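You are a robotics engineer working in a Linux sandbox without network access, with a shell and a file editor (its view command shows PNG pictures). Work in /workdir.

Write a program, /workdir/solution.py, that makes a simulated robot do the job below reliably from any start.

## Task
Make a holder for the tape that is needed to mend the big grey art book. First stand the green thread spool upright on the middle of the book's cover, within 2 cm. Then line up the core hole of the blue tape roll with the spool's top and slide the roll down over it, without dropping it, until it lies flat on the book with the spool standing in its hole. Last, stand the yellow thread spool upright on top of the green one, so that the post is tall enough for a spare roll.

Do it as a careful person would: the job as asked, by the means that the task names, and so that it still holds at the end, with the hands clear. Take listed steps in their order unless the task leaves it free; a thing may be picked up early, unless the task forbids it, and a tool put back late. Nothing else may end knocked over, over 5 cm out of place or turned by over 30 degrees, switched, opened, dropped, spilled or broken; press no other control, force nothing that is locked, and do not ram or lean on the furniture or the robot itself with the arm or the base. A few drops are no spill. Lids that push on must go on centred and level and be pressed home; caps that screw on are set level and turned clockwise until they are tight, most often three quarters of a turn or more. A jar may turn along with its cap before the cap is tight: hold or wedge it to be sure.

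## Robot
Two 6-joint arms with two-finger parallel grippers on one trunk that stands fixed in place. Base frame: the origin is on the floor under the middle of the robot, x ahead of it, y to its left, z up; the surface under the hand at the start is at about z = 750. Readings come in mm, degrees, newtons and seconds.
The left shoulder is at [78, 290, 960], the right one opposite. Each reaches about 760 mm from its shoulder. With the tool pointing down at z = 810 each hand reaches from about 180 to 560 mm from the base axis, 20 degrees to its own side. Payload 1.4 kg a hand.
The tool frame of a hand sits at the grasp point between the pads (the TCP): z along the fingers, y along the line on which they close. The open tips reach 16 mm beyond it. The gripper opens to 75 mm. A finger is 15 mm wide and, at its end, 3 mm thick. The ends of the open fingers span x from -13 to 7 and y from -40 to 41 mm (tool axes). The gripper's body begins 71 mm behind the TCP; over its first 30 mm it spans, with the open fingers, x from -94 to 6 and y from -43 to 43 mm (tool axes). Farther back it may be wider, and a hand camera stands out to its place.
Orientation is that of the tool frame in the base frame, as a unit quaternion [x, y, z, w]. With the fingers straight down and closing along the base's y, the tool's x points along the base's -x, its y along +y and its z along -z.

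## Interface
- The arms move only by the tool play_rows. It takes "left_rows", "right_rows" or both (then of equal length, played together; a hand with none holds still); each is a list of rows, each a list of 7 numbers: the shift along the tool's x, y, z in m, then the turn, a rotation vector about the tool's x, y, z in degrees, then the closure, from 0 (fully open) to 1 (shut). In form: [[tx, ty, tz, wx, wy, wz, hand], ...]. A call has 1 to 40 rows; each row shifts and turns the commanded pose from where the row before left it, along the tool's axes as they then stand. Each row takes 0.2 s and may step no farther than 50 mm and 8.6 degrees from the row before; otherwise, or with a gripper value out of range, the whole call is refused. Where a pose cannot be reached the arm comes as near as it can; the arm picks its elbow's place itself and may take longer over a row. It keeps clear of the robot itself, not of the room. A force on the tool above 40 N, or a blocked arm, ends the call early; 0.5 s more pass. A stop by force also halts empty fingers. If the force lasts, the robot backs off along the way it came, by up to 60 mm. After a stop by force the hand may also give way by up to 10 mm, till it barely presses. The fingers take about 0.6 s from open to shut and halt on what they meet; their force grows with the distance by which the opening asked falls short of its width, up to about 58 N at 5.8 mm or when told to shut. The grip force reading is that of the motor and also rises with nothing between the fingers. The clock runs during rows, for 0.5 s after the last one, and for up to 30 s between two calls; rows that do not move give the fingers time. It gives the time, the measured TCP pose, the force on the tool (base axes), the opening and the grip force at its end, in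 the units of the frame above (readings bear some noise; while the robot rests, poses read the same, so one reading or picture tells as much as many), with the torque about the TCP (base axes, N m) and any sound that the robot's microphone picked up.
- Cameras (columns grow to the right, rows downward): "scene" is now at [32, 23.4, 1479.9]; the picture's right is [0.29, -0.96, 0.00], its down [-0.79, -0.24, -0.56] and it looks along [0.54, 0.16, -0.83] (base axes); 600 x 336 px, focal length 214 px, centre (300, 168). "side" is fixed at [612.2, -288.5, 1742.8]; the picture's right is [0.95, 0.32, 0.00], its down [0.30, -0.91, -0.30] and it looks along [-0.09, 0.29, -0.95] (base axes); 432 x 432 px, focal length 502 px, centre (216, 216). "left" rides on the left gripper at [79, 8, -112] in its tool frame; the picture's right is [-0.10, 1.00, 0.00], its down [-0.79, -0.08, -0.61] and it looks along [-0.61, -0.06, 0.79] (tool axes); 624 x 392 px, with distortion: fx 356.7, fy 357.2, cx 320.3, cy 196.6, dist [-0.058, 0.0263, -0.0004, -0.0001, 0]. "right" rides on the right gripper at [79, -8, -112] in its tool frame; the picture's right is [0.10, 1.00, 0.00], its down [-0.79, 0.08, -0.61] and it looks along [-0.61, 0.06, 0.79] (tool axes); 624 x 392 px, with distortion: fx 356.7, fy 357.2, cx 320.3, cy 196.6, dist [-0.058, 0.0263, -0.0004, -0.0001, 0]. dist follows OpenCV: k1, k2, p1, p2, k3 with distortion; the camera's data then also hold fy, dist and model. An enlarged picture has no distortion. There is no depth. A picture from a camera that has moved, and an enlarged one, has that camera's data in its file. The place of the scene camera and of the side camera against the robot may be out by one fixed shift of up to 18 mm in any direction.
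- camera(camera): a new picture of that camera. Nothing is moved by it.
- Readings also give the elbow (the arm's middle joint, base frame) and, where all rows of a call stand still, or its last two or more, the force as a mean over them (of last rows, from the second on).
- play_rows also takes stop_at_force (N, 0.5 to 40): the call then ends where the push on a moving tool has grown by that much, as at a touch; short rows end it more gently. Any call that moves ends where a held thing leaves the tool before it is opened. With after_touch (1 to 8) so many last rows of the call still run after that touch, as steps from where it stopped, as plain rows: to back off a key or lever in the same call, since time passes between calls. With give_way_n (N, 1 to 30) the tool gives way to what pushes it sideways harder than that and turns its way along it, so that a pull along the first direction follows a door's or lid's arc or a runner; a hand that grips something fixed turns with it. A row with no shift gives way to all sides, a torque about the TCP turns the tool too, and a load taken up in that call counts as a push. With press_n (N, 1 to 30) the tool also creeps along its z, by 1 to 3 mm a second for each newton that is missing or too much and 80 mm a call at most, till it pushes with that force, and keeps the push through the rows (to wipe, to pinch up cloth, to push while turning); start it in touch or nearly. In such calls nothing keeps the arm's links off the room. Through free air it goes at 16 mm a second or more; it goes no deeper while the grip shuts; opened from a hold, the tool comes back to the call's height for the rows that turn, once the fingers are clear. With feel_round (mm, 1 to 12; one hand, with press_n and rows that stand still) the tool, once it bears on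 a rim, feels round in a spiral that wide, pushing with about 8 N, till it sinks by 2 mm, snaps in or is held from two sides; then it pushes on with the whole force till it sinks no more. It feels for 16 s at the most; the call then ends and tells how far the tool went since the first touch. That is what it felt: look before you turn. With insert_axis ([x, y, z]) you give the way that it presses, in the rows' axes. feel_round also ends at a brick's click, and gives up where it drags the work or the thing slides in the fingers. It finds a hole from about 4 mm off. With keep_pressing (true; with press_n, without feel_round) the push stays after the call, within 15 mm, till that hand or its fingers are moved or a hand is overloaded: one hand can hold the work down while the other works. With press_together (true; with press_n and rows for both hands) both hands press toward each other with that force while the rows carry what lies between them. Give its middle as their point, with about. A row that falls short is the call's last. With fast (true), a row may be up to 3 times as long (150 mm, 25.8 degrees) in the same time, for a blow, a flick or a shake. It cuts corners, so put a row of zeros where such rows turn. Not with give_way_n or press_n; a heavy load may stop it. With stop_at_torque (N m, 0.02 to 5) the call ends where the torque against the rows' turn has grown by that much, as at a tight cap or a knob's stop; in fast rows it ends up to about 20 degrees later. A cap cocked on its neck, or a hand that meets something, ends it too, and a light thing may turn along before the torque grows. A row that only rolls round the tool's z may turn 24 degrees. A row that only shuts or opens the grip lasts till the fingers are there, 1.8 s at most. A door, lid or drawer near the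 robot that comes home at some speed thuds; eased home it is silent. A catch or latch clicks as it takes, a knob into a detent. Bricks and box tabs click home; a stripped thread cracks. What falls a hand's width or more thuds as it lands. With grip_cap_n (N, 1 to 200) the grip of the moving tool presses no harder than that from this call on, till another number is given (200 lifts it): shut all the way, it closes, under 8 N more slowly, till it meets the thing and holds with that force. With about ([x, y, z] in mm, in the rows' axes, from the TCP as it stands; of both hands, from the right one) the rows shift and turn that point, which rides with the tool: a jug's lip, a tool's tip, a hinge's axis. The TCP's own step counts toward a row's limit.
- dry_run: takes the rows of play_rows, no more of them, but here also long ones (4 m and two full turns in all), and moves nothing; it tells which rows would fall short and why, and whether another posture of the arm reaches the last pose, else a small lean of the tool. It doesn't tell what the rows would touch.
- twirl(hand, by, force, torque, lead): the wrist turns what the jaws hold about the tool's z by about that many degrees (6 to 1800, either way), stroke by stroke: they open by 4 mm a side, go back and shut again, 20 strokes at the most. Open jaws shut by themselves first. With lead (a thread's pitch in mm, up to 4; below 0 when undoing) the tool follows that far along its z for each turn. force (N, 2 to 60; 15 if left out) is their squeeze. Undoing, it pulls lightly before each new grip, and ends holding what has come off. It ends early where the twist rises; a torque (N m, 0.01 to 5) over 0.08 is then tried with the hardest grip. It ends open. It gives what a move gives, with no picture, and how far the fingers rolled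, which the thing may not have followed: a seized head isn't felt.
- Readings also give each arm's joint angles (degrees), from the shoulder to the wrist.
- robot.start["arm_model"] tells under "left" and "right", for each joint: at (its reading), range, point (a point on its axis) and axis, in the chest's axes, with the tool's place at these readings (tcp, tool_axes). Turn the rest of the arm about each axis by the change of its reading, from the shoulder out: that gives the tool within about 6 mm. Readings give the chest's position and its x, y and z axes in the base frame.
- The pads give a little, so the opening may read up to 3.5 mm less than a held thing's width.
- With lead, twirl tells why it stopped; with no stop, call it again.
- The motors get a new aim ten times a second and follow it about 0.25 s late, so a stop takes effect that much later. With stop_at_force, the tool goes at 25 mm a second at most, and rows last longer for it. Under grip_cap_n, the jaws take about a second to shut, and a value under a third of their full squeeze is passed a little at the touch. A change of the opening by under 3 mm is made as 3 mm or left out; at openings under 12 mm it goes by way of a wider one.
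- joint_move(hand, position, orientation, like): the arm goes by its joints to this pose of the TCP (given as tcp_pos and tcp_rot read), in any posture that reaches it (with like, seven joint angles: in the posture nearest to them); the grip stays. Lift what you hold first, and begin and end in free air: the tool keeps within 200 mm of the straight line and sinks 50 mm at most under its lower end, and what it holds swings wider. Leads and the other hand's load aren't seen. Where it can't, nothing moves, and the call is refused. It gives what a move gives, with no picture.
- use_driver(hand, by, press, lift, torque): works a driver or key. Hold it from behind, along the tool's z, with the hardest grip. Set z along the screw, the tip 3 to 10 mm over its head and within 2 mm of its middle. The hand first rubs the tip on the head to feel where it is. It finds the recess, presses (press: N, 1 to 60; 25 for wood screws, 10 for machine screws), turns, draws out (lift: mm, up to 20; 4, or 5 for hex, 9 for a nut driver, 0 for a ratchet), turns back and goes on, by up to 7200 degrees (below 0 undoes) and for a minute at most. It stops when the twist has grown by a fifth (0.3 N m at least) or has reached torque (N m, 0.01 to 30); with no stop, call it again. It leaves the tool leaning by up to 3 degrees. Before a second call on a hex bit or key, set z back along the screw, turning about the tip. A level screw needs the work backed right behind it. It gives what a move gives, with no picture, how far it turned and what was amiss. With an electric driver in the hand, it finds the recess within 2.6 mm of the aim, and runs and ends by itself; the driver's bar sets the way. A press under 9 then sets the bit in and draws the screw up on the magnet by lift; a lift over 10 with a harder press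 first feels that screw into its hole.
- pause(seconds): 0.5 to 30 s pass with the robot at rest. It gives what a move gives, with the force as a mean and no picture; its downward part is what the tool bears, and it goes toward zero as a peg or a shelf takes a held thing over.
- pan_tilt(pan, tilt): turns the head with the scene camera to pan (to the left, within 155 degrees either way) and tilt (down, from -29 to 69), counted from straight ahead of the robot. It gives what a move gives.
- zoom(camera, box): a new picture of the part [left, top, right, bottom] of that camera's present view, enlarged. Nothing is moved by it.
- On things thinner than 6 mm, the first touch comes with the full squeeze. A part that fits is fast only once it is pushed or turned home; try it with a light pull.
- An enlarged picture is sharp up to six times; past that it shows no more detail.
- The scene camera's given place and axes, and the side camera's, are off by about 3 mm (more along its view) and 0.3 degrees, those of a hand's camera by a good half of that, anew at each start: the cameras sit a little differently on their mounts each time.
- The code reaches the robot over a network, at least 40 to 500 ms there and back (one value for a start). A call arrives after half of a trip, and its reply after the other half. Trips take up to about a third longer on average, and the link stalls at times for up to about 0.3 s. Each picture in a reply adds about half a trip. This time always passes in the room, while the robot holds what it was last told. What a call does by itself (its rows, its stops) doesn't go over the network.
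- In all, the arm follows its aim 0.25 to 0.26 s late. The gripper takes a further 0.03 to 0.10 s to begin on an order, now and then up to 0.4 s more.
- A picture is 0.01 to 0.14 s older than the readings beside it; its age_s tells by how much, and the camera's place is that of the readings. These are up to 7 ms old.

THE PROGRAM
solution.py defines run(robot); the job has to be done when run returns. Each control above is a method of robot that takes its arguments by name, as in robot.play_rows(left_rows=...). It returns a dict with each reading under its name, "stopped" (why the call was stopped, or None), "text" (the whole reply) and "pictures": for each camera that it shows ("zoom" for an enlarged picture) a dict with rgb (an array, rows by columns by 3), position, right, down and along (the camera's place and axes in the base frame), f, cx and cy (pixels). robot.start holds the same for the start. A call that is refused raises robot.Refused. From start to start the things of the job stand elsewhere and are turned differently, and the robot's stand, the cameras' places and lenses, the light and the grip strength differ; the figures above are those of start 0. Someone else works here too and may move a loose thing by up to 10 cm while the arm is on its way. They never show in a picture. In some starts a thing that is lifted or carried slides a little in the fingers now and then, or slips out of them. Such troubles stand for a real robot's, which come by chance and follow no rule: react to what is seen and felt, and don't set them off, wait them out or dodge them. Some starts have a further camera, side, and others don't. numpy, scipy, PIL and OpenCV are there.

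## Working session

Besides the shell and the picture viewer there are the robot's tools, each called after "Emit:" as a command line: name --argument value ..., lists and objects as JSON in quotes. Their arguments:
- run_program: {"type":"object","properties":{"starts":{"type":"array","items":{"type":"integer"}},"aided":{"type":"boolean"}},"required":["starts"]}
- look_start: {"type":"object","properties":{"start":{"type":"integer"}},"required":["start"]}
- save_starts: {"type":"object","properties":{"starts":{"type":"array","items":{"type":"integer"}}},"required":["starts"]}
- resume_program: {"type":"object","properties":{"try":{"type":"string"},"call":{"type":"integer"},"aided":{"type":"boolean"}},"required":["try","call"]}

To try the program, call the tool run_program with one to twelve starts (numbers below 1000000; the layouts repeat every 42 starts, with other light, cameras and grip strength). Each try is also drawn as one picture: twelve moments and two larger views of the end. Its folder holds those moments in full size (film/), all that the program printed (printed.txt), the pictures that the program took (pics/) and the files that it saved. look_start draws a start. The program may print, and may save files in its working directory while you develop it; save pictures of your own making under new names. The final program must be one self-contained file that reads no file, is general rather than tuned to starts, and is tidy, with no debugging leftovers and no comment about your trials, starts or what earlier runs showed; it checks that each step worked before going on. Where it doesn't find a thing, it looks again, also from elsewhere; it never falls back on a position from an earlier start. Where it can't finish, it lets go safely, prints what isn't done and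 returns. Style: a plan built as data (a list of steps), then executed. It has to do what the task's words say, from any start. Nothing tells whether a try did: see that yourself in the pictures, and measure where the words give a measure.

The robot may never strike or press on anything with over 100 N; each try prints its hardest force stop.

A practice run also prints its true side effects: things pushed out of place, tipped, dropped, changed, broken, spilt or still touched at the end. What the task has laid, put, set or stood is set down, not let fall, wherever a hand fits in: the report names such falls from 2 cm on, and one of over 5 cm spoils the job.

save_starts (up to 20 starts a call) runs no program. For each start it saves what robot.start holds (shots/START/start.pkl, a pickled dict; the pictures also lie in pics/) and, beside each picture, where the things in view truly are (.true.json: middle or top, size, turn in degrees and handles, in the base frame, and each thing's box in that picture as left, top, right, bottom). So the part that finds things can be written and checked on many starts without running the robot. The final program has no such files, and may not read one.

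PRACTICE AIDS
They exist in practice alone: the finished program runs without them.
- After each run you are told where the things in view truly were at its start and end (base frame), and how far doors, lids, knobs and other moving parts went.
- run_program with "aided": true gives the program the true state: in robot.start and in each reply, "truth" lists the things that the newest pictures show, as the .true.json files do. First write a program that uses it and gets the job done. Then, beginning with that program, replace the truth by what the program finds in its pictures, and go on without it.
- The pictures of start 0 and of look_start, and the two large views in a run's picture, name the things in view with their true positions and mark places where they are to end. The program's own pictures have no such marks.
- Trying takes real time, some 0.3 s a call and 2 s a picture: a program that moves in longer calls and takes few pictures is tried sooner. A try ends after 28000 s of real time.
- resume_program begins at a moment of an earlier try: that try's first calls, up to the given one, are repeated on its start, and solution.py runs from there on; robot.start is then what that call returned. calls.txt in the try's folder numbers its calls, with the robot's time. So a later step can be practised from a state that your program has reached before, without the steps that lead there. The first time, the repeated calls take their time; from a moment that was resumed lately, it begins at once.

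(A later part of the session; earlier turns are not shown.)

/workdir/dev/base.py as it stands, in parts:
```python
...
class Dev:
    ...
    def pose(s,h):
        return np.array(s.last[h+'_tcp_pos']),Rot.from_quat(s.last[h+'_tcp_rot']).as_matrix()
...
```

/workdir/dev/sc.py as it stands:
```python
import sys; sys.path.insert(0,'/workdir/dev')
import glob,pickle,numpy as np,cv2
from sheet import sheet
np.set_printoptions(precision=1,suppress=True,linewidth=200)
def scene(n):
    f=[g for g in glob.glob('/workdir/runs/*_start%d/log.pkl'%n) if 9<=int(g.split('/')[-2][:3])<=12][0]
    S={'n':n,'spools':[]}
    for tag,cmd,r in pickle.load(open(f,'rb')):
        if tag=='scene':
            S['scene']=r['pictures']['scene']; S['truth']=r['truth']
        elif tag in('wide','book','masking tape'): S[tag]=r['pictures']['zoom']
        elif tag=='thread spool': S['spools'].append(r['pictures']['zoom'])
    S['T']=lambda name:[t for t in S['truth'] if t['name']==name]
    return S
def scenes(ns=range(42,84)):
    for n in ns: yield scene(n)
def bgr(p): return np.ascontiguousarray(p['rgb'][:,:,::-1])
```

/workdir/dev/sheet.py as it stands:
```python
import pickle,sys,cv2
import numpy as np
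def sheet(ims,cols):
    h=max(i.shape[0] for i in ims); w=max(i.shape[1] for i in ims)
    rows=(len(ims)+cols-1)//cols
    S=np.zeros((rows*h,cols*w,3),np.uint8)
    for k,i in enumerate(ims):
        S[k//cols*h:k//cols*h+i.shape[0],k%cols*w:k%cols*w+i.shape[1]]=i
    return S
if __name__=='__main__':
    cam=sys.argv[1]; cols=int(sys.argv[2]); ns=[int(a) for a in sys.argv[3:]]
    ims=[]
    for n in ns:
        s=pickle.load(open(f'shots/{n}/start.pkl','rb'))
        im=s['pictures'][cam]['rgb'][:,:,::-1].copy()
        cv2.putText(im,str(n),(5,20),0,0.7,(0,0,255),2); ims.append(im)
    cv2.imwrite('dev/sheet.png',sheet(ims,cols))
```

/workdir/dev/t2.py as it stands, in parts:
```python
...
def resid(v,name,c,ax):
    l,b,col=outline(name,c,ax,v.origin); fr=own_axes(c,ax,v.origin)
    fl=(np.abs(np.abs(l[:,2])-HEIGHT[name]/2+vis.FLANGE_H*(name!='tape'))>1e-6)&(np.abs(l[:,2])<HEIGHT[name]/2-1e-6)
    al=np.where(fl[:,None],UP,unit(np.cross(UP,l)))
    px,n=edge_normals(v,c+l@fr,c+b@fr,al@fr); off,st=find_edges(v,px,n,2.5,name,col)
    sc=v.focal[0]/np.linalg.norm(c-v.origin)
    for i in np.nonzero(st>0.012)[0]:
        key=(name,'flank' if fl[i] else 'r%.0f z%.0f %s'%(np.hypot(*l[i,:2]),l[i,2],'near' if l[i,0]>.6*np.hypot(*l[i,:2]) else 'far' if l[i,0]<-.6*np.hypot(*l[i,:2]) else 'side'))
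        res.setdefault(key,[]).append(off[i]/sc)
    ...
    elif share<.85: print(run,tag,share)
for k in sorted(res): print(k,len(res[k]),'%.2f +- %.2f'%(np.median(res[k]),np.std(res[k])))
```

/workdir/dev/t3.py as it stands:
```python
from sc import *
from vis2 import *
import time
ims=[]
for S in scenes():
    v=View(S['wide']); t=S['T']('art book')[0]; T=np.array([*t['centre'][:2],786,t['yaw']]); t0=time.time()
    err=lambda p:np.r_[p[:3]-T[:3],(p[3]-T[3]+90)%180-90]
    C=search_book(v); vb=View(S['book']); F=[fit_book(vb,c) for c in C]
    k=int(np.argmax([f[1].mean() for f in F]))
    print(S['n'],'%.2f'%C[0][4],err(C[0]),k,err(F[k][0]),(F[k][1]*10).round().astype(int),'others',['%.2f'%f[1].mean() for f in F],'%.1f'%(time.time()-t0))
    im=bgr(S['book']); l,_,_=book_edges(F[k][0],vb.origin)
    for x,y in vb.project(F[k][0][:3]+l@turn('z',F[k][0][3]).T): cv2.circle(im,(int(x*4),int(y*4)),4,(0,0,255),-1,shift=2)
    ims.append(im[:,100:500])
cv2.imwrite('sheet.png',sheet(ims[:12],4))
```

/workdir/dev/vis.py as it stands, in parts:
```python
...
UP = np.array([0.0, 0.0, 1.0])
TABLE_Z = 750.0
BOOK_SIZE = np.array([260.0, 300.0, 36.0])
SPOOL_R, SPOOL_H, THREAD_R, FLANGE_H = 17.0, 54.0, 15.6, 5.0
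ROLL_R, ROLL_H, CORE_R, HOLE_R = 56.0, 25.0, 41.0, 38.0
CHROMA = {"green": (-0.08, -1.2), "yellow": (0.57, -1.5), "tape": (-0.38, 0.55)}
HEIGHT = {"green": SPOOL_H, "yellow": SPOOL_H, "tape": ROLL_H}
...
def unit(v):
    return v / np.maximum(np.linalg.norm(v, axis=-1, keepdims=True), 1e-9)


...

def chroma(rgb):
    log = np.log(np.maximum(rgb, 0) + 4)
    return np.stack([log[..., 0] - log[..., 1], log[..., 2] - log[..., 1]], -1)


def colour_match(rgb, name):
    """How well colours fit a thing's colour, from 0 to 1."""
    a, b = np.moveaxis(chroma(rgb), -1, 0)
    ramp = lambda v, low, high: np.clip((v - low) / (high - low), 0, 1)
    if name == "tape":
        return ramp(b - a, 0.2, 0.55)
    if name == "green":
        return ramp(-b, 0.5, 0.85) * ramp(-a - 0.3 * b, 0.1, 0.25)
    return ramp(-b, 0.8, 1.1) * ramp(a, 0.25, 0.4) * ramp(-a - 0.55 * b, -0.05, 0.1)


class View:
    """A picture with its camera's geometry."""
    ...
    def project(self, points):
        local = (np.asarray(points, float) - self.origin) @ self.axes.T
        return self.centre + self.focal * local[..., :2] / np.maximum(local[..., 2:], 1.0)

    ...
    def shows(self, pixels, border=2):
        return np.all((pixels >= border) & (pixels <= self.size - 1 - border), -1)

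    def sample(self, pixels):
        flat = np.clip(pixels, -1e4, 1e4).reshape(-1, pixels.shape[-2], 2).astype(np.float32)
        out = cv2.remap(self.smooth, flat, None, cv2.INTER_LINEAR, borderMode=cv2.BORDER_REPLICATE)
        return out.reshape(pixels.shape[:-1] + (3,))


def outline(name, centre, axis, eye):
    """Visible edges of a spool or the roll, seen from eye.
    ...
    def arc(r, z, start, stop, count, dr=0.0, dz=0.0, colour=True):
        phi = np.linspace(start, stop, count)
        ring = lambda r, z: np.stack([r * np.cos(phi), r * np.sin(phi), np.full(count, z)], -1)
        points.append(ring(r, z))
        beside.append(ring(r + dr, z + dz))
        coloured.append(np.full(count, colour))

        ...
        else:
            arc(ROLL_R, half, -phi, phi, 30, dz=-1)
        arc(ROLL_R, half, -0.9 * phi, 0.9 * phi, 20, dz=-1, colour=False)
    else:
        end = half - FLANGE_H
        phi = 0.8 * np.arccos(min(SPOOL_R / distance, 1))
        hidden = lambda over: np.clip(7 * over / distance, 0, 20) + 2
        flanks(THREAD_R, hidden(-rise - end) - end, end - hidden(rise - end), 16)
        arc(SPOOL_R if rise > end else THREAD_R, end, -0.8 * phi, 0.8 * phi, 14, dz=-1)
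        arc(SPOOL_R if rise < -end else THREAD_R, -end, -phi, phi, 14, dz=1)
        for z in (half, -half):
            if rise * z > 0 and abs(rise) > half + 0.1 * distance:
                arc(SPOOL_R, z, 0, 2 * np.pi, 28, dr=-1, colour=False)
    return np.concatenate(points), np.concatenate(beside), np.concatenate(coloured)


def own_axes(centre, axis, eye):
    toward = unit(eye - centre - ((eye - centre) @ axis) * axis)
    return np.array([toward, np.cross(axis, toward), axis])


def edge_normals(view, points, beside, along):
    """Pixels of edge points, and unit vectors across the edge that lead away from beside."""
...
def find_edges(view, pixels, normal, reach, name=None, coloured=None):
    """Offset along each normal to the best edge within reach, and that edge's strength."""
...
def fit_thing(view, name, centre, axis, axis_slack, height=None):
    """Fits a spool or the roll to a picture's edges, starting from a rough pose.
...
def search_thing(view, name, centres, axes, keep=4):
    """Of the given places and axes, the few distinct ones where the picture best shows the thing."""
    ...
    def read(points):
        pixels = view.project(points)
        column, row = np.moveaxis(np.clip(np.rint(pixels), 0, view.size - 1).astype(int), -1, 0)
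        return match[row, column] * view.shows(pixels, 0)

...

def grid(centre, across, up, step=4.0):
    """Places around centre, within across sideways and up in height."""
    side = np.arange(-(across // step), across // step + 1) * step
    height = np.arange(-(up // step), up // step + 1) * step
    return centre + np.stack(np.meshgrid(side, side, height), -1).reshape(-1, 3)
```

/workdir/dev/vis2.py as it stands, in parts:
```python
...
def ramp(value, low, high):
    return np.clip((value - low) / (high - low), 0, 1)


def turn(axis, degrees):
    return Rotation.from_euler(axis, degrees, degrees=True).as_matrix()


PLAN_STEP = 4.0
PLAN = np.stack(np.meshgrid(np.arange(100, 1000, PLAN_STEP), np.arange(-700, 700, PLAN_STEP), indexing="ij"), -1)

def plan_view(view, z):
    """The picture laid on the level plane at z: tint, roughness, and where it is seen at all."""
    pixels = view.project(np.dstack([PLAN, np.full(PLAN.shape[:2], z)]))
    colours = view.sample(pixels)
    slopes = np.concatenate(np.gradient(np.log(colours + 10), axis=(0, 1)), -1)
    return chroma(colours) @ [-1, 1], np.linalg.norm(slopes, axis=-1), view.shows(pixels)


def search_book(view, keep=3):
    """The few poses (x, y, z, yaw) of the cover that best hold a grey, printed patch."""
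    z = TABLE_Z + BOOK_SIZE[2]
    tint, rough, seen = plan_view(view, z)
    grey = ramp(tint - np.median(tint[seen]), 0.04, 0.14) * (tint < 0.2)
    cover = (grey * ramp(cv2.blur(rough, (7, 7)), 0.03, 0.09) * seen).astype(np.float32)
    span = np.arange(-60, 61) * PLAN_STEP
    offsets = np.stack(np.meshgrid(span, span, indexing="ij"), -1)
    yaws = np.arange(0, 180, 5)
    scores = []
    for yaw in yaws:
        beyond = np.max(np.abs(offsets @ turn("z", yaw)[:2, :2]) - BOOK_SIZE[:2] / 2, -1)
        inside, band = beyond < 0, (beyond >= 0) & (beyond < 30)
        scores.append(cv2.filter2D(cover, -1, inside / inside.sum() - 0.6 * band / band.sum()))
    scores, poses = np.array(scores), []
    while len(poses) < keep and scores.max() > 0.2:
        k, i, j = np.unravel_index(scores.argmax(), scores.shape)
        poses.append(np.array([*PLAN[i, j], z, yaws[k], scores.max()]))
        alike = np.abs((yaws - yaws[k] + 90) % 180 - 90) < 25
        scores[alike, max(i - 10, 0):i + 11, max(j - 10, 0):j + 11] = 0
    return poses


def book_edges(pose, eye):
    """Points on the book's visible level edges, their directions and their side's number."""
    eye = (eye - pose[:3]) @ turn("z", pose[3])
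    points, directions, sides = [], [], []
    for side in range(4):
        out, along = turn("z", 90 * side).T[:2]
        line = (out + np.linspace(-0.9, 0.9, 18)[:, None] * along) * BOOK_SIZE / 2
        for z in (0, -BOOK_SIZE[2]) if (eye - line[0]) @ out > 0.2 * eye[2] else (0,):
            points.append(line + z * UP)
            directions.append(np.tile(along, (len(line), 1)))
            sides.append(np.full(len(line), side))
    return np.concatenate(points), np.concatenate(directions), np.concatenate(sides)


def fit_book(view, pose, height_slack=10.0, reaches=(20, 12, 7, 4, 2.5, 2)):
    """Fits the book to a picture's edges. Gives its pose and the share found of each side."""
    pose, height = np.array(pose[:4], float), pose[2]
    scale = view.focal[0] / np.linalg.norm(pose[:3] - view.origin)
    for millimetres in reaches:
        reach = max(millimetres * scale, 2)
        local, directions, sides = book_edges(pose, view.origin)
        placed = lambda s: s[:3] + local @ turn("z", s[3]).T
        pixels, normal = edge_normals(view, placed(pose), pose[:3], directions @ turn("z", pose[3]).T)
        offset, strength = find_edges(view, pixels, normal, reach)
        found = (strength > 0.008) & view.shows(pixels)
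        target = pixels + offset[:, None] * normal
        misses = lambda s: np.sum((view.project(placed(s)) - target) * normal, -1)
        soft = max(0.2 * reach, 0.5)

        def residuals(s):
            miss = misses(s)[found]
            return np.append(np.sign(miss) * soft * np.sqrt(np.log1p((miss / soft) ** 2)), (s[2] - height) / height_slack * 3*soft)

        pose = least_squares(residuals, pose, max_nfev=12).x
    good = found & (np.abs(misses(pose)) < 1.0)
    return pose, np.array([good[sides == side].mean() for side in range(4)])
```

```bash
cd /workdir/dev; python3 - <<'EOF'
s=open('vis2.py').read()
a=s.index('def plan_view'); b=s.index('def book_edges')
s=s[:a]+'''def plan_view(view, z):
    """The picture laid on the level plane at z: its colours, their roughness, and where it is seen."""
    pixels = view.project(np.dstack([PLAN, np.full(PLAN.shape[:2], z)]))
    colours = view.sample(pixels)
    slopes = np.concatenate(np.gradient(np.log(colours + 10), axis=(0, 1)), -1)
    return colours, np.linalg.norm(slopes, axis=-1), view.shows(pixels)


def search_book(view, keep=4):
    """The few poses (x, y, z, yaw) of the cover that best hold a grey, printed patch."""
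    z = TABLE_Z + BOOK_SIZE[2]
    colours, rough, seen = plan_view(view, z)
    tint = chroma(colours) @ [-1, 1]
    ground = cv2.morphologyEx(colours.mean(-1), cv2.MORPH_OPEN, np.ones((9, 9)))
    grey = ramp(tint - np.median(tint[seen]), 0.04, 0.14) * (tint < 0.2)
    grey *= ramp(ground / np.median(ground[seen]), 1.08, 0.95)
    cover = (grey * ramp(cv2.blur(rough, (7, 7)), 0.03, 0.09) * seen).astype(np.float32)
    span = np.arange(-60, 61) * PLAN_STEP
    offsets = np.stack(np.meshgrid(span, span, indexing="ij"), -1)
    yaws = np.arange(0, 180, 5)
    scores = []
    for yaw in yaws:
        beyond = np.max(np.abs(offsets @ turn("z", yaw)[:2, :2]) - BOOK_SIZE[:2] / 2, -1)
        inside, band = beyond < 0, (beyond >= 0) & (beyond < 30)
        scores.append(cv2.filter2D(cover, -1, inside / inside.sum() - 0.6 * band / band.sum()))
    scores, poses = np.array(scores), []
    while len(poses) < keep and scores.max() > 0.2:
        k, i, j = np.unravel_index(scores.argmax(), scores.shape)
        poses.append(np.array([*PLAN[i, j], z, yaws[k], scores.max()]))
        alike = np.abs((yaws - yaws[k] + 90) % 180 - 90) < 50
        scores[alike, max(i - 10, 0):i + 11, max(j - 10, 0):j + 11] = 0
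    return poses


def align_book(view, pose):
    """Shifts and turns a rough pose of the book onto the long straight edges near it."""
    shifts = np.arange(-44.0, 45.0)
    local, directions, sides = book_edges(pose, view.origin)
    across = np.abs(np.cross(directions, UP))
    lines = (local[:, None] + shifts[:, None] * across[:, None])
    best = []
    for yaw in pose[3] + np.arange(-9, 9.1, 1.0):
        colours = np.log(view.sample(view.project(pose[:3] + lines @ turn("z", yaw).T)) + 10)
        slopes = np.gradient(colours, axis=1).reshape(-1, 6, len(shifts), 3)
        straight = np.linalg.norm(np.median(slopes, 1), axis=-1)
        straight = gaussian_filter1d(np.sqrt(straight), 1.5, axis=1)
        straight = straight.reshape(-1, 3, len(shifts)).mean(1)
        along_x, along_y = (straight[sides[::18] % 2 == k].sum(0) for k in (0, 1))
        shift = turn("z", yaw) @ [shifts[along_x.argmax()], shifts[along_y.argmax()], 0]
        best.append((along_x.max() + along_y.max(), *(pose[:3] + shift), yaw))
    return np.array(max(best)[1:])


'''+s[b:]
s=s.replace("reaches=(20, 12, 7, 4, 2.5, 2)","reaches=(8, 6, 4, 2.5, 2)")
open('vis2.py','w').write(s)
s=open('t3.py').read()
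s=s.replace("F=[fit_book(vb,c) for c in C]","F=[fit_book(vb,align_book(vb,c)) for c in C]")
s=s.replace("print(S['n']","""rel=[]
    for pic,ts in list(zip(S['spools'],S['T']('thread spool')))+[(S['masking tape'],S['T']('masking tape')[0])]:
        vs=View(pic); c=np.array(ts['centre'],float); off=F[k][0][:3]-T[:3]; tape=c[2]<770; c[2]+=.5*tape
        fs=[fit_thing(vs,nm,c0,UP,1,c[2]+off[2]) for nm in (['tape'] if tape else ('green','yellow')) for c0,_,_ in search_thing(vs,nm,grid(c+off,30,0,3),[UP],1)]
        f=max(fs,key=lambda f:f[2]); rel.append((f[0]-c-off)[:2].round().astype(int).tolist()+[round(f[2],1)])
    print(S['n']""").replace("'%.1f'%(time.time()-t0)","str(rel).replace('np.float64','').replace(' ','')").replace("err(C[0]),k","k").replace("'others',['%.2f'%f[1].mean() for f in F]","(np.array([f[1].mean() for f in F])*10).round().astype(int)")
open('t3.py','w').write(s)
EOF
python3 t3.py
```

```text
42 0.38 0 [10.  -9.2  2.1  0.2] [10  7  9 10] [9 5 6 3] [[-2,-1,(0.8)],[-2,-2,(0.9)],[-2,-2,(1.0)]]
43 0.36 0 [ 1.   6.8  3.5 -0. ] [ 8 10 10  7] [9 6 5 6] [[0,0,(0.7)],[0,0,(0.9)],[0,0,(1.0)]]
44 0.41 0 [-6.2  2.4  3.3  0.2] [10  7  9  9] [9 5 5 7] [[0,1,(0.7)],[-1,1,(0.7)],[-1,0,(1.0)]]
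45 0.47 0 [ 9.3  0.2  1.  -0.1] [10  9  9 10] [10  5  6  3] [[0,0,(0.7)],[0,0,(1.0)],[-1,0,(1.0)]]
46 0.43 0 [8.6 7.  0.5 0.1] [ 0 10 10  8] [7 5 6 7] [[2,-2,(0.8)],[2,-3,(1.0)],[5,-3,(1.0)]]
47 0.43 0 [-9.6  6.3 10.4 -0.3] [10  9  2 10] [8 5 8 7] [[-1,6,(0.7)],[-2,7,(0.7)],[-4,6,(0.6)]]
48 0.24 2 [14.4 -2.8 -2.5  0.6] [9 8 8 4] [7 6 7 7] [[-1,-1,(0.7)],[-3,-1,(0.9)],[-2,-2,(1.0)]]
49 0.42 0 [ 8.9  9.5 -5.6 -0.1] [10  8 10  9] [9 7 9 7] [[1,-2,(1.0)],[1,-2,(1.0)],[0,-2,(1.0)]]
50 0.35 0 [ 0.2 -8.1  3.  -0.1] [ 9  8 10  9] [9 6 9 4] [[2,0,(0.9)],[2,-1,(1.0)],[2,0,(1.0)]]
51 0.39 0 [ 5.  -7.2  0.   0.4] [10 10  9 10] [10  6 10  6] [[1,0,(0.9)],[1,-1,(0.9)],[1,1,(1.0)]]
52 0.31 0 [-7.6 -0.3  6.7 -0. ] [10  9 10 10] [10  5 10  5] [[0,0,(0.8)],[0,1,(0.9)],[-1,0,(1.0)]]
53 0.43 0 [  7.5 -10.3  -0.6  -0.1] [10  8 10  7] [9 9 5 9] [[-1,-2,(0.9)],[-1,-2,(0.9)],[-1,-3,(1.0)]]
54 0.26 0 [ 3.7  6.9 -6.3 -0.4] [ 8  9 10  8] [9 6 5 5] [[0,1,(0.9)],[-1,0,(0.9)],[-1,0,(1.0)]]
55 0.41 0 [12.6 -9.4 -5.3 -0.2] [ 9  8  7 10] [9 6 9 9] [[-1,-2,(0.9)],[0,-4,(0.9)],[0,-4,(1.0)]]
56 0.41 0 [-3.6  8.   1.7 -0.1] [ 9 10 10 10] [10  5  7  3] [[1,0,(1.0)],[1,0,(0.9)],[0,0,(1.0)]]
57 0.42 0 [ 7.7 -0.5  3.5  0.9] [10  8 10 10] [9 6 6 7] [[2,0,(0.7)],[4,0,(0.8)],[2,1,(1.0)]]
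58 0.44 0 [-8.5 -0.1 -0.8 -0.7] [ 9 10  8  8] [9 5 6 4] [[-2,-1,(0.9)],[-2,-2,(0.9)],[-2,-3,(1.0)]]
59 0.43 0 [9.1 1.8 4.5 0.2] [ 9  6 10  9] [8 8 8 7] [[0,-2,(0.8)],[0,-2,(0.9)],[-1,-3,(1.0)]]
60 0.37 0 [12.6 -3.9 -1.4  0.4] [10 10 10  9] [10  1  1  2] [[1,-1,(0.9)],[1,-1,(0.8)],[1,0,(1.0)]]
61 0.41 0 [ 4.8 -8.6 -0.4 -0.1] [10 10  7 10] [9 6 6 9] [[0,0,(0.7)],[0,-1,(0.9)],[-1,0,(1.0)]]
62 0.47 0 [-2.2  5.8 -1.5  0.4] [10  8  9 10] [9 6 6 4] [[0,-2,(0.9)],[-1,-3,(0.9)],[0,-3,(1.0)]]
63 0.31 0 [-7.4  3.9 -4.7  0.8] [10  9 10  9] [10  7  4  5] [[2,0,(0.7)],[2,-1,(0.8)],[3,0,(1.0)]]
64 0.44 0 [12.1 -3.1  2.7 -0.4] [10  9  8 10] [9 5 9 9] [[0,0,(0.9)],[-1,0,(0.9)],[-1,-1,(1.0)]]
65 0.43 0 [-1.6  3.6 -4.4 -0.4] [9 9 6 8] [8 6 6 4] [[1,0,(0.9)],[1,-1,(0.9)],[0,0,(1.0)]]
66 0.45 0 [ 5.5  9.3 -0.3  0.4] [ 7  9  9 10] [9 5 6 5] [[1,0,(0.7)],[2,0,(0.9)],[1,0,(1.0)]]
67 0.39 0 [11.   0.2 -3.2  0.6] [10  8  9  9] [9 7 9 5] [[2,-2,(0.7)],[1,-2,(0.7)],[1,-2,(1.0)]]
68 0.22 0 [10.5 -2.5  4.4 -0.5] [10  7 10  6] [8 7 6] [[0,2,(0.7)],[-1,2,(0.8)],[-2,1,(1.0)]]
69 0.48 0 [-8.3  7.7  5.4 -0.3] [10 10  4 10] [8 5 8 2] [[1,0,(0.9)],[1,0,(0.9)],[0,0,(1.0)]]
70 0.25 0 [ 5.1  6.4 -0.4  0.1] [9 8 6 9] [8 4 2 7] [[0,-1,(0.8)],[1,-1,(0.8)],[0,-1,(1.0)]]
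71 0.44 0 [ 1.8 13.1 -0.3  0.1] [10 10  9 10] [10  5  6  6] [[2,-2,(0.9)],[2,-3,(0.9)],[1,-3,(1.0)]]
72 0.46 0 [ 2.4 13.5  5.1  0.2] [ 7  9  9 10] [9 5 6 6] [[1,0,(0.8)],[1,0,(0.8)],[0,0,(1.0)]]
73 0.47 0 [-9.7 -1.3  2.3  0.1] [ 9 10  7 10] [9 4 5 4] [[2,-2,(0.8)],[3,-3,(0.9)],[2,-2,(1.0)]]
74 0.38 0 [-6.5 13.4  3.1 -0.2] [10 10  9 10] [10  6  7  6] [[0,-2,(0.9)],[-1,-2,(0.9)],[-1,-2,(1.0)]]
75 0.47 0 [-4.1 -2.3  2.5  0.3] [10 10  9 10] [10  5 10  5] [[0,0,(0.9)],[-1,0,(0.9)],[-1,0,(1.0)]]
76 0.37 0 [-9.8 -9.9  4.8  0.3] [10 10  8 10] [9 5 7 2] [[0,0,(0.7)],[1,0,(0.7)],[1,0,(1.0)]]
77 0.30 0 [ 7.8  1.2  1.6 -0. ] [10  9 10 10] [10  5  6  7] [[1,-1,(0.7)],[1,0,(0.8)],[1,1,(0.9)]]
78 0.45 0 [-1.9  8.2 13.4 -0.2] [8 6 9 9] [8 4 0 2] [[2,3,(0.7)],[0,3,(0.7)],[-1,-1,(0.6)]]
79 0.42 0 [-3.6 -2.2  5.6 -0.1] [ 8  9  9 10] [9 5 9 1] [[-1,-1,(0.9)],[0,-1,(0.9)],[-1,-1,(1.0)]]
80 0.58 2 [ 7.  -5.4  5.   0.1] [ 8 10  9 10] [9 5 9 5] [[1,0,(0.9)],[1,0,(1.0)],[1,0,(1.0)]]
81 0.41 0 [ 9.4  5.8  0.2 -0.3] [ 8 10  8 10] [9 5 6 3] [[2,-3,(1.0)],[2,-4,(0.9)],[2,-1,(1.0)]]
82 0.44 0 [-2.6 11.6  5.4 -0.2] [ 9 10 10 10] [10  6  7  3] [[1,0,(0.9)],[2,0,(0.9)],[1,0,(1.0)]]
83 0.43 2 [ 8.2 -8.4 -7.2  0.4] [ 9  8 10 10] [9 7 9 9] [[1,-2,(0.8)],[1,-3,(0.9)],[1,-3,(1.0)]]
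```

```bash
cd /workdir/dev; cat > a.py <<'EOF'
from sc import *
from vis2 import *
ims=[]
for S in scenes([46,47,48,78,57,55]):
    v=View(S['wide']); C=search_book(v); vb=View(S['book']); F=[fit_book(vb,align_book(vb,c)) for c in C]
    k=int(np.argmax([f[1].mean() for f in F]))
    im=cv2.resize(bgr(S['book']),None,fx=2,fy=2,interpolation=cv2.INTER_CUBIC); l,_,_=book_edges(F[k][0],vb.origin)
    for x,y in vb.project(F[k][0][:3]+l@turn('z',F[k][0][3]).T): cv2.circle(im,(int(x*8+2),int(y*8+2)),4,(0,0,255),-1,shift=2)
    ims.append(im[40:640,310:890])
cv2.imwrite('sheet.png',sheet(ims,3))
EOF
python3 a.py
```

```text
(no output)
```

View /workdir/dev/sheet.png

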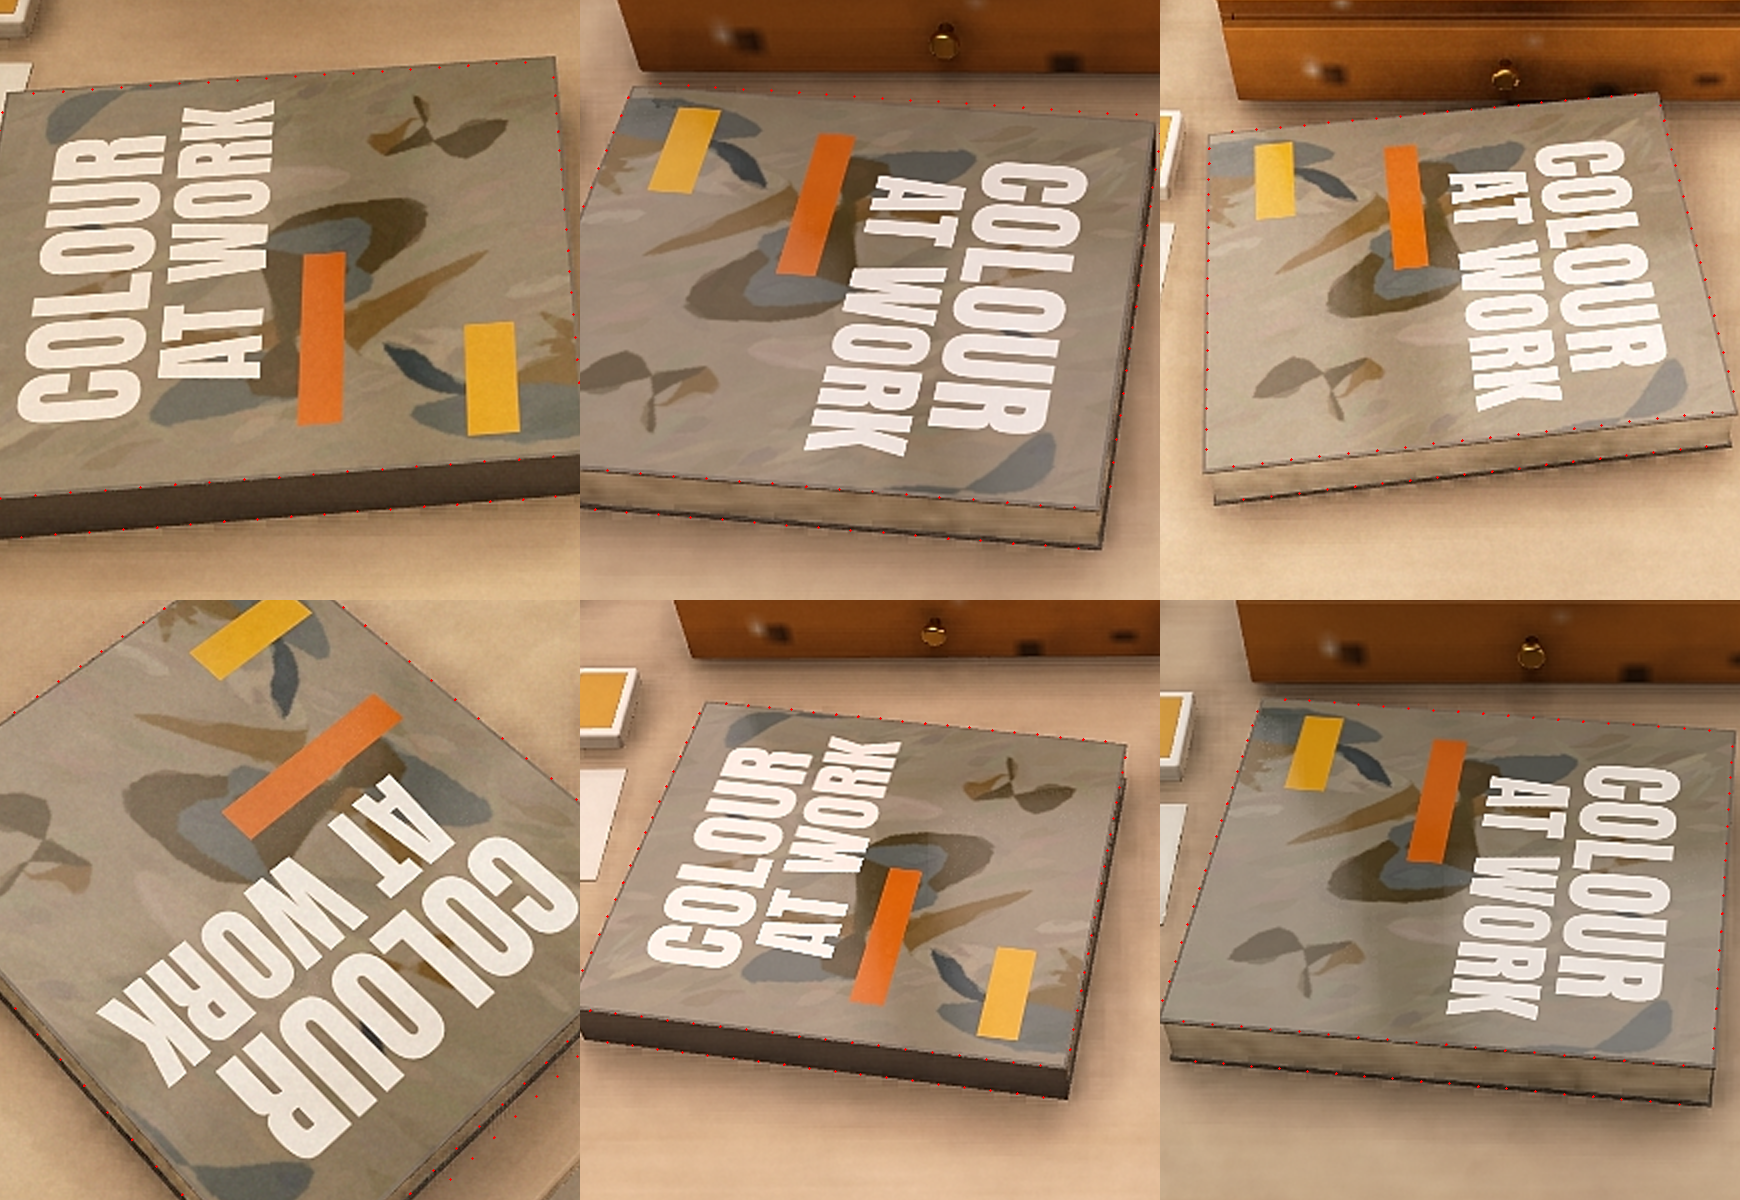

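```bash
cd /workdir/dev; sed -i 's/@ out > 0.2 \* eye\[2\]/@ out > 0.06 * eye[2]/' vis2.py; sed -i 's/^ROLL_R, ROLL_H, CORE_R, HOLE_R = 56.0, 25.0, 41.0, 38.0/ROLL_R, ROLL_H, CORE_R, HOLE_R = 56.0, 25.0, 41.2, 38.0/' vis.py; cat > a.py <<'EOF'
from sc import *
from vis2 import *
D=[]
for S in scenes():
    v=View(S['wide']); t=S['T']('art book')[0]; T=np.array([*t['centre'][:2],786,t['yaw']])
    c=np.array(S['T']('masking tape')[0]['centre'],float)+[0,0,.5]; vs=View(S['masking tape'])
    c0=search_thing(vs,'tape',grid(c,30,0,3),[UP],1)[0][0]; r,_,sh=fit_thing(vs,'tape',c0,UP,.3)
    dz=r[2]-c[2]
    C=search_book(v); vb=View(S['book']); F=[fit_book(vb,align_book(vb,k),6) for k in C]
    k=int(np.argmax([f[1].mean()+.5*c[4] for f,c in zip(F,C)])); b=F[k][0]
    rel=[]
    for pic,ts in list(zip(S['spools'],S['T']('thread spool')))+[(S['masking tape'],S['T']('masking tape')[0])]:
        vs=View(pic); c=np.array(ts['centre'],float); off=b[:3]-T[:3]; tape=c[2]<770; c[2]+=.5*tape
        fs=[fit_thing(vs,nm,c0,UP,1,c[2]+off[2]) for nm in (['tape'] if tape else ('green','yellow')) for c0,_,_ in search_thing(vs,nm,grid(c+off,30,0,3),[UP],1)]
        f=max(fs,key=lambda f:f[2]); rel.append((f[0]-c-off)[:2])
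    D.append([S['n'],dz,b[2]-786,np.abs(rel).max(),F[k][1].mean()*10,k])
D=np.array(D); print(D.T); print(np.mean(D[:,1]-D[:,2]),np.std(D[:,1]-D[:,2]))
EOF
python3 a.py
```

```text
[[42.  43.  44.  45.  46.  47.  48.  49.  50.  51.  52.  53.  54.  55.  56.  57.  58.  59.  60.  61.  62.  63.  64.  65.  66.  67.  68.  69.  70.  71.  72.  73.  74.  75.  76.  77.  78.  79.  80.
  81.  82.  83. ]
 [ 3.2  1.  -0.4 -2.5  5.9 -2.7  0.4 -6.6  2.3 -0.4  2.8 -0.5 -6.5 -1.3 -0.1  0.3 -0.4  6.5 -3.1 -1.2  0.3 -5.1  0.5 -8.3 -2.4 -5.  -1.7  1.9 -1.  -0.4  1.7  1.7  1.3 -1.1  2.1 -2.4 -0.6  4.5  3.1
   1.2  2.7 -3.6]
 [ 2.   3.3  2.8  1.   0.5  1.6 -2.3 -5.2  2.7  0.   6.5 -0.6 -3.5 -5.1  1.6  3.2 -0.7  4.2 -1.4 -0.4 -1.4 -4.6  2.6 -3.8 -0.3 -3.   3.3  1.3 -0.5 -0.2  5.   2.1  2.8  2.   4.6  1.5  0.7  5.   4.9
   0.1  5.3 -3.2]
 [ 2.4  0.4  1.1  0.5  4.7  1.   2.5  2.1  2.1  1.4  0.9  2.7  1.1  3.7  0.9  4.2  2.6  2.8  1.4  0.8  3.   2.6  0.9  1.   2.2  2.3  2.1  2.8  1.4  3.3  1.2  3.3  2.2  1.2  0.8  1.2  1.8  1.   1.5
   3.9  1.7  1.6]
 [ 9.2  9.   8.6  9.5  7.1  8.6  7.4  9.2  9.3  9.9  9.9  8.8  8.3  8.5  9.9  9.7  9.3  8.3  9.9  9.4  9.2  9.7  9.2  8.3  8.8  9.2  7.5  7.5  8.2  9.7  8.8  8.9  9.7  9.9  9.3  9.9  8.5  9.5  9.1
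   8.9  9.9  8.6]
 [ 0.   0.   0.   0.   0.   0.   2.   0.   0.   0.   0.   0.   0.   0.   0.   0.   0.   0.   0.   0.   0.   0.   0.   0.   0.   0.   0.   0.   0.   0.   0.   0.   0.   0.   0.   0.   0.   0.   0.
   0.   0.   0. ]]
-1.165288181201623 2.2205626933679934
```

```bash
cd /workdir/dev; cat > a.py <<'EOF'
from sc import *
from vis2 import *
import time
LY=[turn('z',a)[:,0] for a in range(0,180,20)]
out=[]
for S in scenes():
    v=View(S['wide']); t0=time.time(); line=str(S['n'])
    for name in ('green','yellow','tape'):
        T=[np.array(t['centre'],float) for t in S['T']('masking tape' if name=='tape' else 'thread spool')]
        P=PLAN.reshape(-1,2); at=lambda z:np.c_[P,np.full(len(P),z)]
        C=search_thing(v,name,at(750+HEIGHT[name]/2),[UP],4)
        good=lambda c:min(np.linalg.norm((c-t)[:2]) for t in T)<30
        line+=' | '+' '.join('%s%.2f/%.1f'%('*' if good(c) else '',s,fit_thing(v,name,c,a,1,c[2])[2]) for c,a,s in C[:3])
    out.append(line)
print('\n'.join(out[::2]),time.time()-t0)
EOF
python3 a.py
```

```text
42 | *0.71/0.7 | *0.62/0.7 0.31/0.2 | *0.84/1.0 0.31/0.3
44 | *0.59/0.7 | *0.63/0.7 0.32/0.4 | *0.75/1.0 0.30/0.2
46 | *0.69/0.8 | *0.79/0.8 0.63/0.4 0.33/0.2 | *0.78/1.0
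48 | *0.74/0.8 | *0.65/0.7 0.53/0.4 0.41/0.4 | *0.69/1.0 0.30/0.2
50 | *0.60/0.7 *0.31/0.7 | *0.75/0.8 | *0.67/1.0
52 | *0.66/0.8 0.52/0.4 0.35/0.2 | *0.70/0.7 0.37/0.3 0.33/0.2 | *0.76/1.0
54 | *0.69/0.7 | *0.78/0.8 0.50/0.3 0.41/0.4 | *0.67/1.0
56 | *0.65/0.7 0.32/0.2 0.31/0.2 | *0.83/0.8 0.41/0.3 0.38/0.2 | *0.73/1.0
58 | *0.70/0.7 *0.31/0.7 | *0.66/0.7 0.32/0.2 0.31/0.4 | *0.83/1.0 0.32/0.2
60 | *0.62/0.7 | *0.76/0.6 0.34/0.4 0.31/0.3 | *0.78/1.0
62 | *0.59/0.7 *0.31/0.7 | *0.77/0.8 0.41/0.4 0.40/0.2 | *0.73/1.0
64 | *0.72/0.7 | *0.69/0.7 0.44/0.5 0.40/0.4 | *0.72/1.0
66 | *0.74/0.8 | *0.69/0.7 0.41/0.3 0.39/0.2 | *0.80/1.0
68 | *0.62/0.7 | *0.55/0.6 0.50/0.4 0.40/0.4 | *0.77/1.0
70 | *0.78/0.8 0.30/0.2 | *0.78/0.8 0.42/0.3 0.41/0.3 | *0.72/1.0
72 | *0.65/0.8 *0.31/0.8 | *0.68/0.8 0.41/0.4 0.40/0.3 | *0.86/1.0 0.31/0.2
74 | *0.59/0.7 | *0.62/0.7 | *0.74/1.0
76 | *0.65/0.8 | *0.72/0.8 0.66/0.4 0.42/0.4 | *0.66/1.0
78 | *0.73/0.8 | *0.79/0.8 0.36/0.3 0.36/0.3 | *0.80/1.0
80 | *0.69/0.7 | *0.87/0.8 0.46/0.4 0.39/0.5 | *0.81/1.0
82 | *0.65/0.7 | *0.63/0.7 0.35/0.3 0.34/0.2 | *0.81/1.0 0.481525182723999
```

```bash
cd /workdir/dev; cat > a.py <<'EOF'
from sc import *
from vis2 import *
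ims=[]
for S in scenes([43,44,47,50,76]):
  for pic,ts in zip(S['spools'],S['T']('thread spool')):
    v=View(pic); c=np.array(ts['centre'],float)
    f=max([(*fit_thing(v,nm,c0,UP,1,c[2]),nm) for nm in ('green','yellow') for c0,_,_ in search_thing(v,nm,grid(c,30,0,3),[UP],1)],key=lambda f:f[2])
    u=v.project(f[0]).astype(int)-[36,46]; im=cv2.resize(bgr(pic)[u[1]:u[1]+92,u[0]:u[0]+72],None,fx=4,fy=4,interpolation=cv2.INTER_CUBIC)
    l,b,col=outline(f[3],f[0],f[1],v.origin)
    for (x,y),k in zip((v.project(f[0]+l@own_axes(f[0],f[1],v.origin))-u+.5)*4-.5,col): cv2.circle(im,(int(x*4),int(y*4)),5,(0,0,255) if k else (255,0,255),-1,shift=2)
    cv2.putText(im,'%.2f'%f[2],(3,15),0,.5,(0,0,255),2); ims.append(im)
cv2.imwrite('sheet.png',sheet(ims,5))
EOF
python3 a.py
```

```text
(no output)
```

View /workdir/dev/sheet.png

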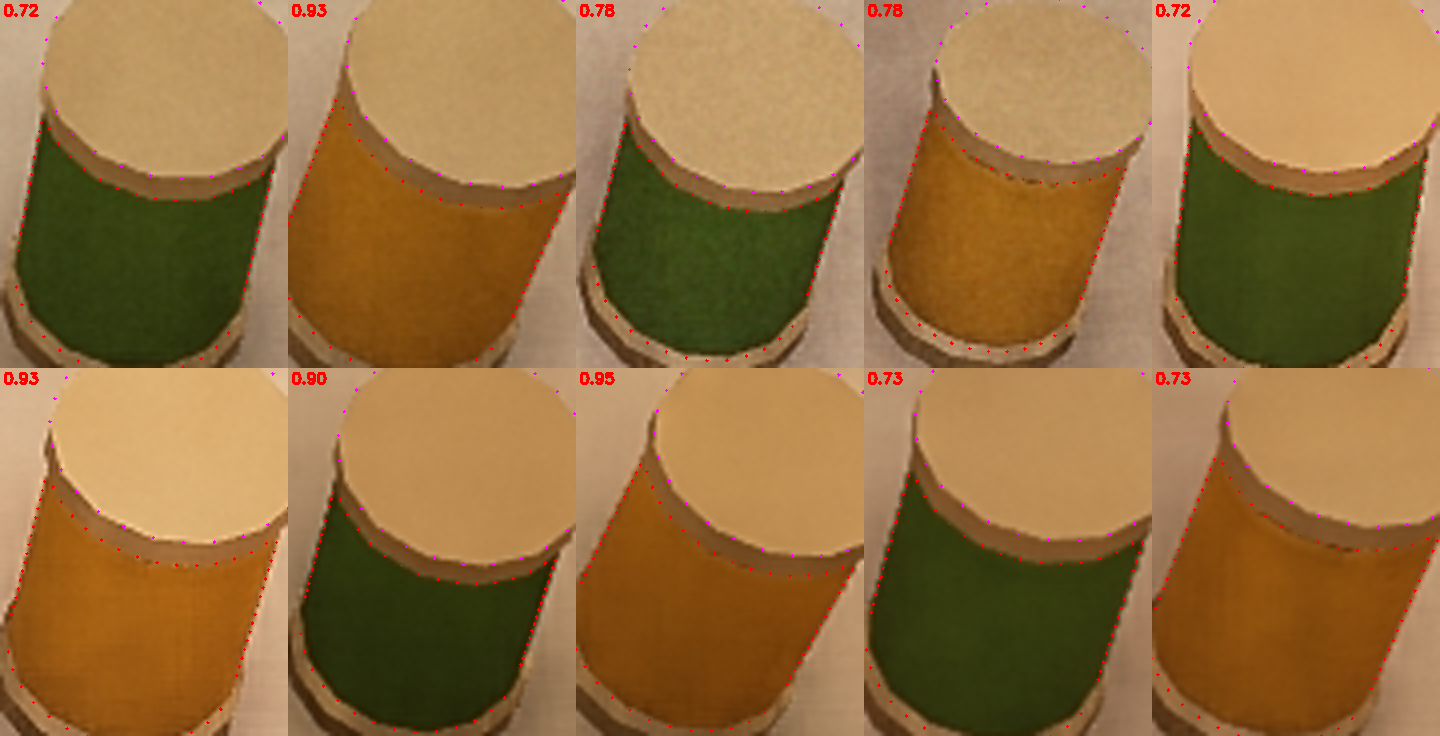

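```bash
cd /workdir/dev; python3 - <<'EOF'
s=open('vis.py').read()
s=s.replace("SPOOL_R, SPOOL_H, THREAD_R, FLANGE_H = 17.0, 54.0, 15.6, 5.0","SPOOL_R, SPOOL_H, THREAD_R, THREAD_END_R, FLANGE_H = 16.8, 54.0, 15.6, 14.3, 5.0")
s=s.replace("arc(SPOOL_R if rise > end else THREAD_R,","arc(SPOOL_R if rise > end else THREAD_END_R,").replace("arc(SPOOL_R if rise < -end else THREAD_R,","arc(SPOOL_R if rise < -end else THREAD_END_R,")
open('vis.py','w').write(s)
EOF
cat > a.py <<'EOF'
from sc import *
from vis2 import *
import vis
res={}
def resid(v,name,c,ax):
    l,b,col=outline(name,c,ax,v.origin); fr=own_axes(c,ax,v.origin)
    fl=(np.abs(np.abs(l[:,2])-HEIGHT[name]/2+vis.FLANGE_H*(name!='tape'))>1e-6)&(np.abs(l[:,2])<HEIGHT[name]/2-1e-6)
    al=np.where(fl[:,None],UP,unit(np.cross(UP,l)))
    px,n=edge_normals(v,c+l@fr,c+b@fr,al@fr); off,st=find_edges(v,px,n,3,name,col)
    sc=v.focal[0]/np.linalg.norm(c-v.origin)
    for i in np.nonzero(st>0.012)[0]:
        key=('flank%d'%(l[i,2]//10) if fl[i] else 'r%.0f z%.0f %s'%(np.hypot(*l[i,:2]),l[i,2],'near' if l[i,0]>.8*np.hypot(*l[i,:2]) else 'far' if l[i,0]<-.6*np.hypot(*l[i,:2]) else 'side'))
        res.setdefault(key,[]).append(off[i]/sc)
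sh=[]
for S in scenes():
  for pic,ts in zip(S['spools'],S['T']('thread spool')):
    v=View(pic); c=np.array(ts['centre'],float)
    f=max([(*fit_thing(v,nm,c0,UP,1,c[2]),nm) for nm in ('green','yellow') for c0,_,_ in search_thing(v,nm,grid(c,30,0,3),[UP],1)],key=lambda f:f[2])
    resid(v,f[3],f[0],f[1]); sh.append(f[2])
for k in sorted(res): print(k,len(res[k]),'%.2f +- %.2f'%(np.median(res[k]),np.std(res[k])))
print(np.sort(sh)[:8]*10)
EOF
python3 a.py; python3 t2.py | grep -v tape | grep -v yellow
```

```text
flank-1 848 -0.00 +- 0.12
flank-2 918 0.07 +- 0.18
flank0 718 0.03 +- 0.18
flank1 40 0.15 +- 0.18
r14 z-22 near 504 -0.21 +- 0.13
r14 z-22 side 672 0.19 +- 0.24
r17 z22 near 672 -0.02 +- 0.18
r17 z22 side 415 -0.04 +- 0.43
r17 z27 far 671 -0.02 +- 0.21
r17 z27 near 504 0.01 +- 0.12
r17 z27 side 1175 0.00 +- 0.32
[8.8 9.  9.  9.  9.  9.  9.2 9.2]
('green', 'flank') 355 -0.02 +- 0.15
('green', 'r14 z-22 near') 120 -0.06 +- 0.14
('green', 'r14 z-22 side') 48 0.40 +- 0.16
('green', 'r17 z22 near') 147 -0.03 +- 0.13
('green', 'r17 z22 side') 2 0.46 +- 0.12
('green', 'r17 z27 far') 96 0.01 +- 0.14
('green', 'r17 z27 near') 94 -0.03 +- 0.25
('green', 'r17 z27 side') 144 0.04 +- 0.47
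```

```bash
cd /workdir; mkdir -p src; python3 - <<'EOF'
import pickle
s=pickle.load(open('shots/0/start.pkl','rb'))
for j in s['arm_model']['right']['joints'] if 'joints' in s['arm_model']['right'] else []: print(j['range'],end=' ')
print([k for k in s])
EOF
cat > src/a_head.py <<'EOF'
"""Builds a tape holder on the art book: green spool, tape roll over it, yellow spool on top.

The head camera surveys the table, the hand cameras guide each grasp and each placing, and a
thing that no single arm can both take and place is passed on by way of a free spot on the table.
Lengths are in mm and angles in degrees, in the robot's base frame.
"""
from collections import namedtuple

import cv2
import numpy as np
from scipy.ndimage import gaussian_filter1d
from scipy.optimize import least_squares
from scipy.spatial.transform import Rotation

UP = np.array([0.0, 0.0, 1.0])
LEVEL = np.array([1.0, 1.0, 0.0])
TABLE_Z = 750.0
BOOK_SIZE = np.array([260.0, 300.0, 36.0])
SPOOL_R, SPOOL_H, THREAD_R, THREAD_END_R, FLANGE_H = 16.8, 54.0, 15.6, 14.3, 5.0
ROLL_R, ROLL_H, CORE_R, HOLE_R = 56.0, 25.0, 41.2, 38.0
HEIGHT = {"green": SPOOL_H, "yellow": SPOOL_H, "tape": ROLL_H}
RADIUS = {"green": SPOOL_R, "yellow": SPOOL_R, "tape": ROLL_R}

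Thing = namedtuple("Thing", "name centre axis")
Pose = namedtuple("Pose", "position rotation")


class Setback(Exception):
    """An attempt did not go as planned; the table has to be looked at again."""


# ---------------------------------------------------------------- geometry

def unit(v):
    return v / np.maximum(np.linalg.norm(v, axis=-1, keepdims=True), 1e-9)


def level_length(v):
    return np.hypot(v[..., 0], v[..., 1])


def bearing(v):
    return np.degrees(np.arctan2(v[..., 1], v[..., 0]))


def angle_between(a, b):
    return np.degrees(np.arccos(np.clip(unit(a) @ unit(b), -1, 1)))


def ramp(value, low, high):
    return np.clip((value - low) / (high - low), 0, 1)


def turn(axis, degrees):
    """Rotation matrices about "x", "y" or "z", one for each angle."""
    vectors = np.multiply.outer(np.radians(degrees), np.eye(3)["xyz".index(axis)])
    return Rotation.from_rotvec(vectors.reshape(-1, 3)).as_matrix().reshape(np.shape(degrees) + (3, 3))


def swing(source, target):
    """The shortest rotation that takes one direction to another."""
    normal = np.cross(source, target)
    normal = unit(normal) if np.linalg.norm(normal) > 1e-9 else np.array([0.0, 1.0, 0.0])
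    return Rotation.from_rotvec(normal * angle_between(source, target), degrees=True).as_matrix()


def grid(centre, across, up, step=4.0):
    """Places around centre, within across sideways and up in height."""
    side = np.arange(-(across // step), across // step + 1) * step
    height = np.arange(-(up // step), up // step + 1) * step
    return centre + np.stack(np.meshgrid(side, side, height), -1).reshape(-1, 3)


def is_upright(thing, within=8.0):
    return abs(thing.axis[2]) > np.cos(np.radians(within))


def top_of(thing):
    return thing.centre + UP * HEIGHT[thing.name] / 2


def resting_on(name, place):
    """The thing as it stands upright, or lies flat, with the middle of its foot at place."""
    return Thing(name, place + UP * HEIGHT[name] / 2, UP)


def distance_to_thing(thing, points):
    offset = points - thing.centre
    along = offset @ thing.axis
    across = np.sqrt(np.maximum(np.sum(offset ** 2, -1) - along ** 2, 0))
    beyond = np.stack([across - RADIUS[thing.name], np.abs(along) - HEIGHT[thing.name] / 2], -1)
    return np.linalg.norm(np.maximum(beyond, 0), axis=-1) + np.minimum(beyond.max(-1), 0)


def distance_to_book(book, points):
    """The book's pose is the middle of its cover and its yaw: (x, y, z, yaw)."""
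    local = (points - book[:3]) @ turn("z", book[3])
    beyond = np.concatenate([np.abs(local[..., :2]) - BOOK_SIZE[:2] / 2, local[..., 2:]], -1)
    return np.linalg.norm(np.maximum(beyond, 0), axis=-1) + np.minimum(beyond.max(-1), 0)


EOF
python3 - <<'EOF'
v=open('/workdir/dev/vis.py').read(); w=open('/workdir/dev/vis2.py').read()
a=v[v.index('def chroma'):v.index('def grid')].replace("    ramp = lambda v, low, high: np.clip((v - low) / (high - low), 0, 1)\n","")
b=w[w.index('PLAN_STEP ='):].replace('PLAN_STEP','MAP_STEP').replace('PLAN','MAP').replace('plan_view','map_view')
open('/workdir/src/b_vision.py','w').write("# ---------------------------------------------------------------- vision\n\n"+a+b+"\n\n")
EOF
```

```text
['stopped', 'text', 'clock', 'left_tcp_pos', 'left_tcp_rot', 'left_force', 'left_ft_torque', 'left_grip_width', 'left_finger_force', 'left_joint angles', 'left_elbow', 'right_tcp_pos', 'right_tcp_rot', 'right_force', 'right_ft_torque', 'right_grip_width', 'right_finger_force', 'right_joint angles', 'right_elbow', 'chest position', 'chest axes', 'head pan, tilt', 'pictures', 'arm_model']
```

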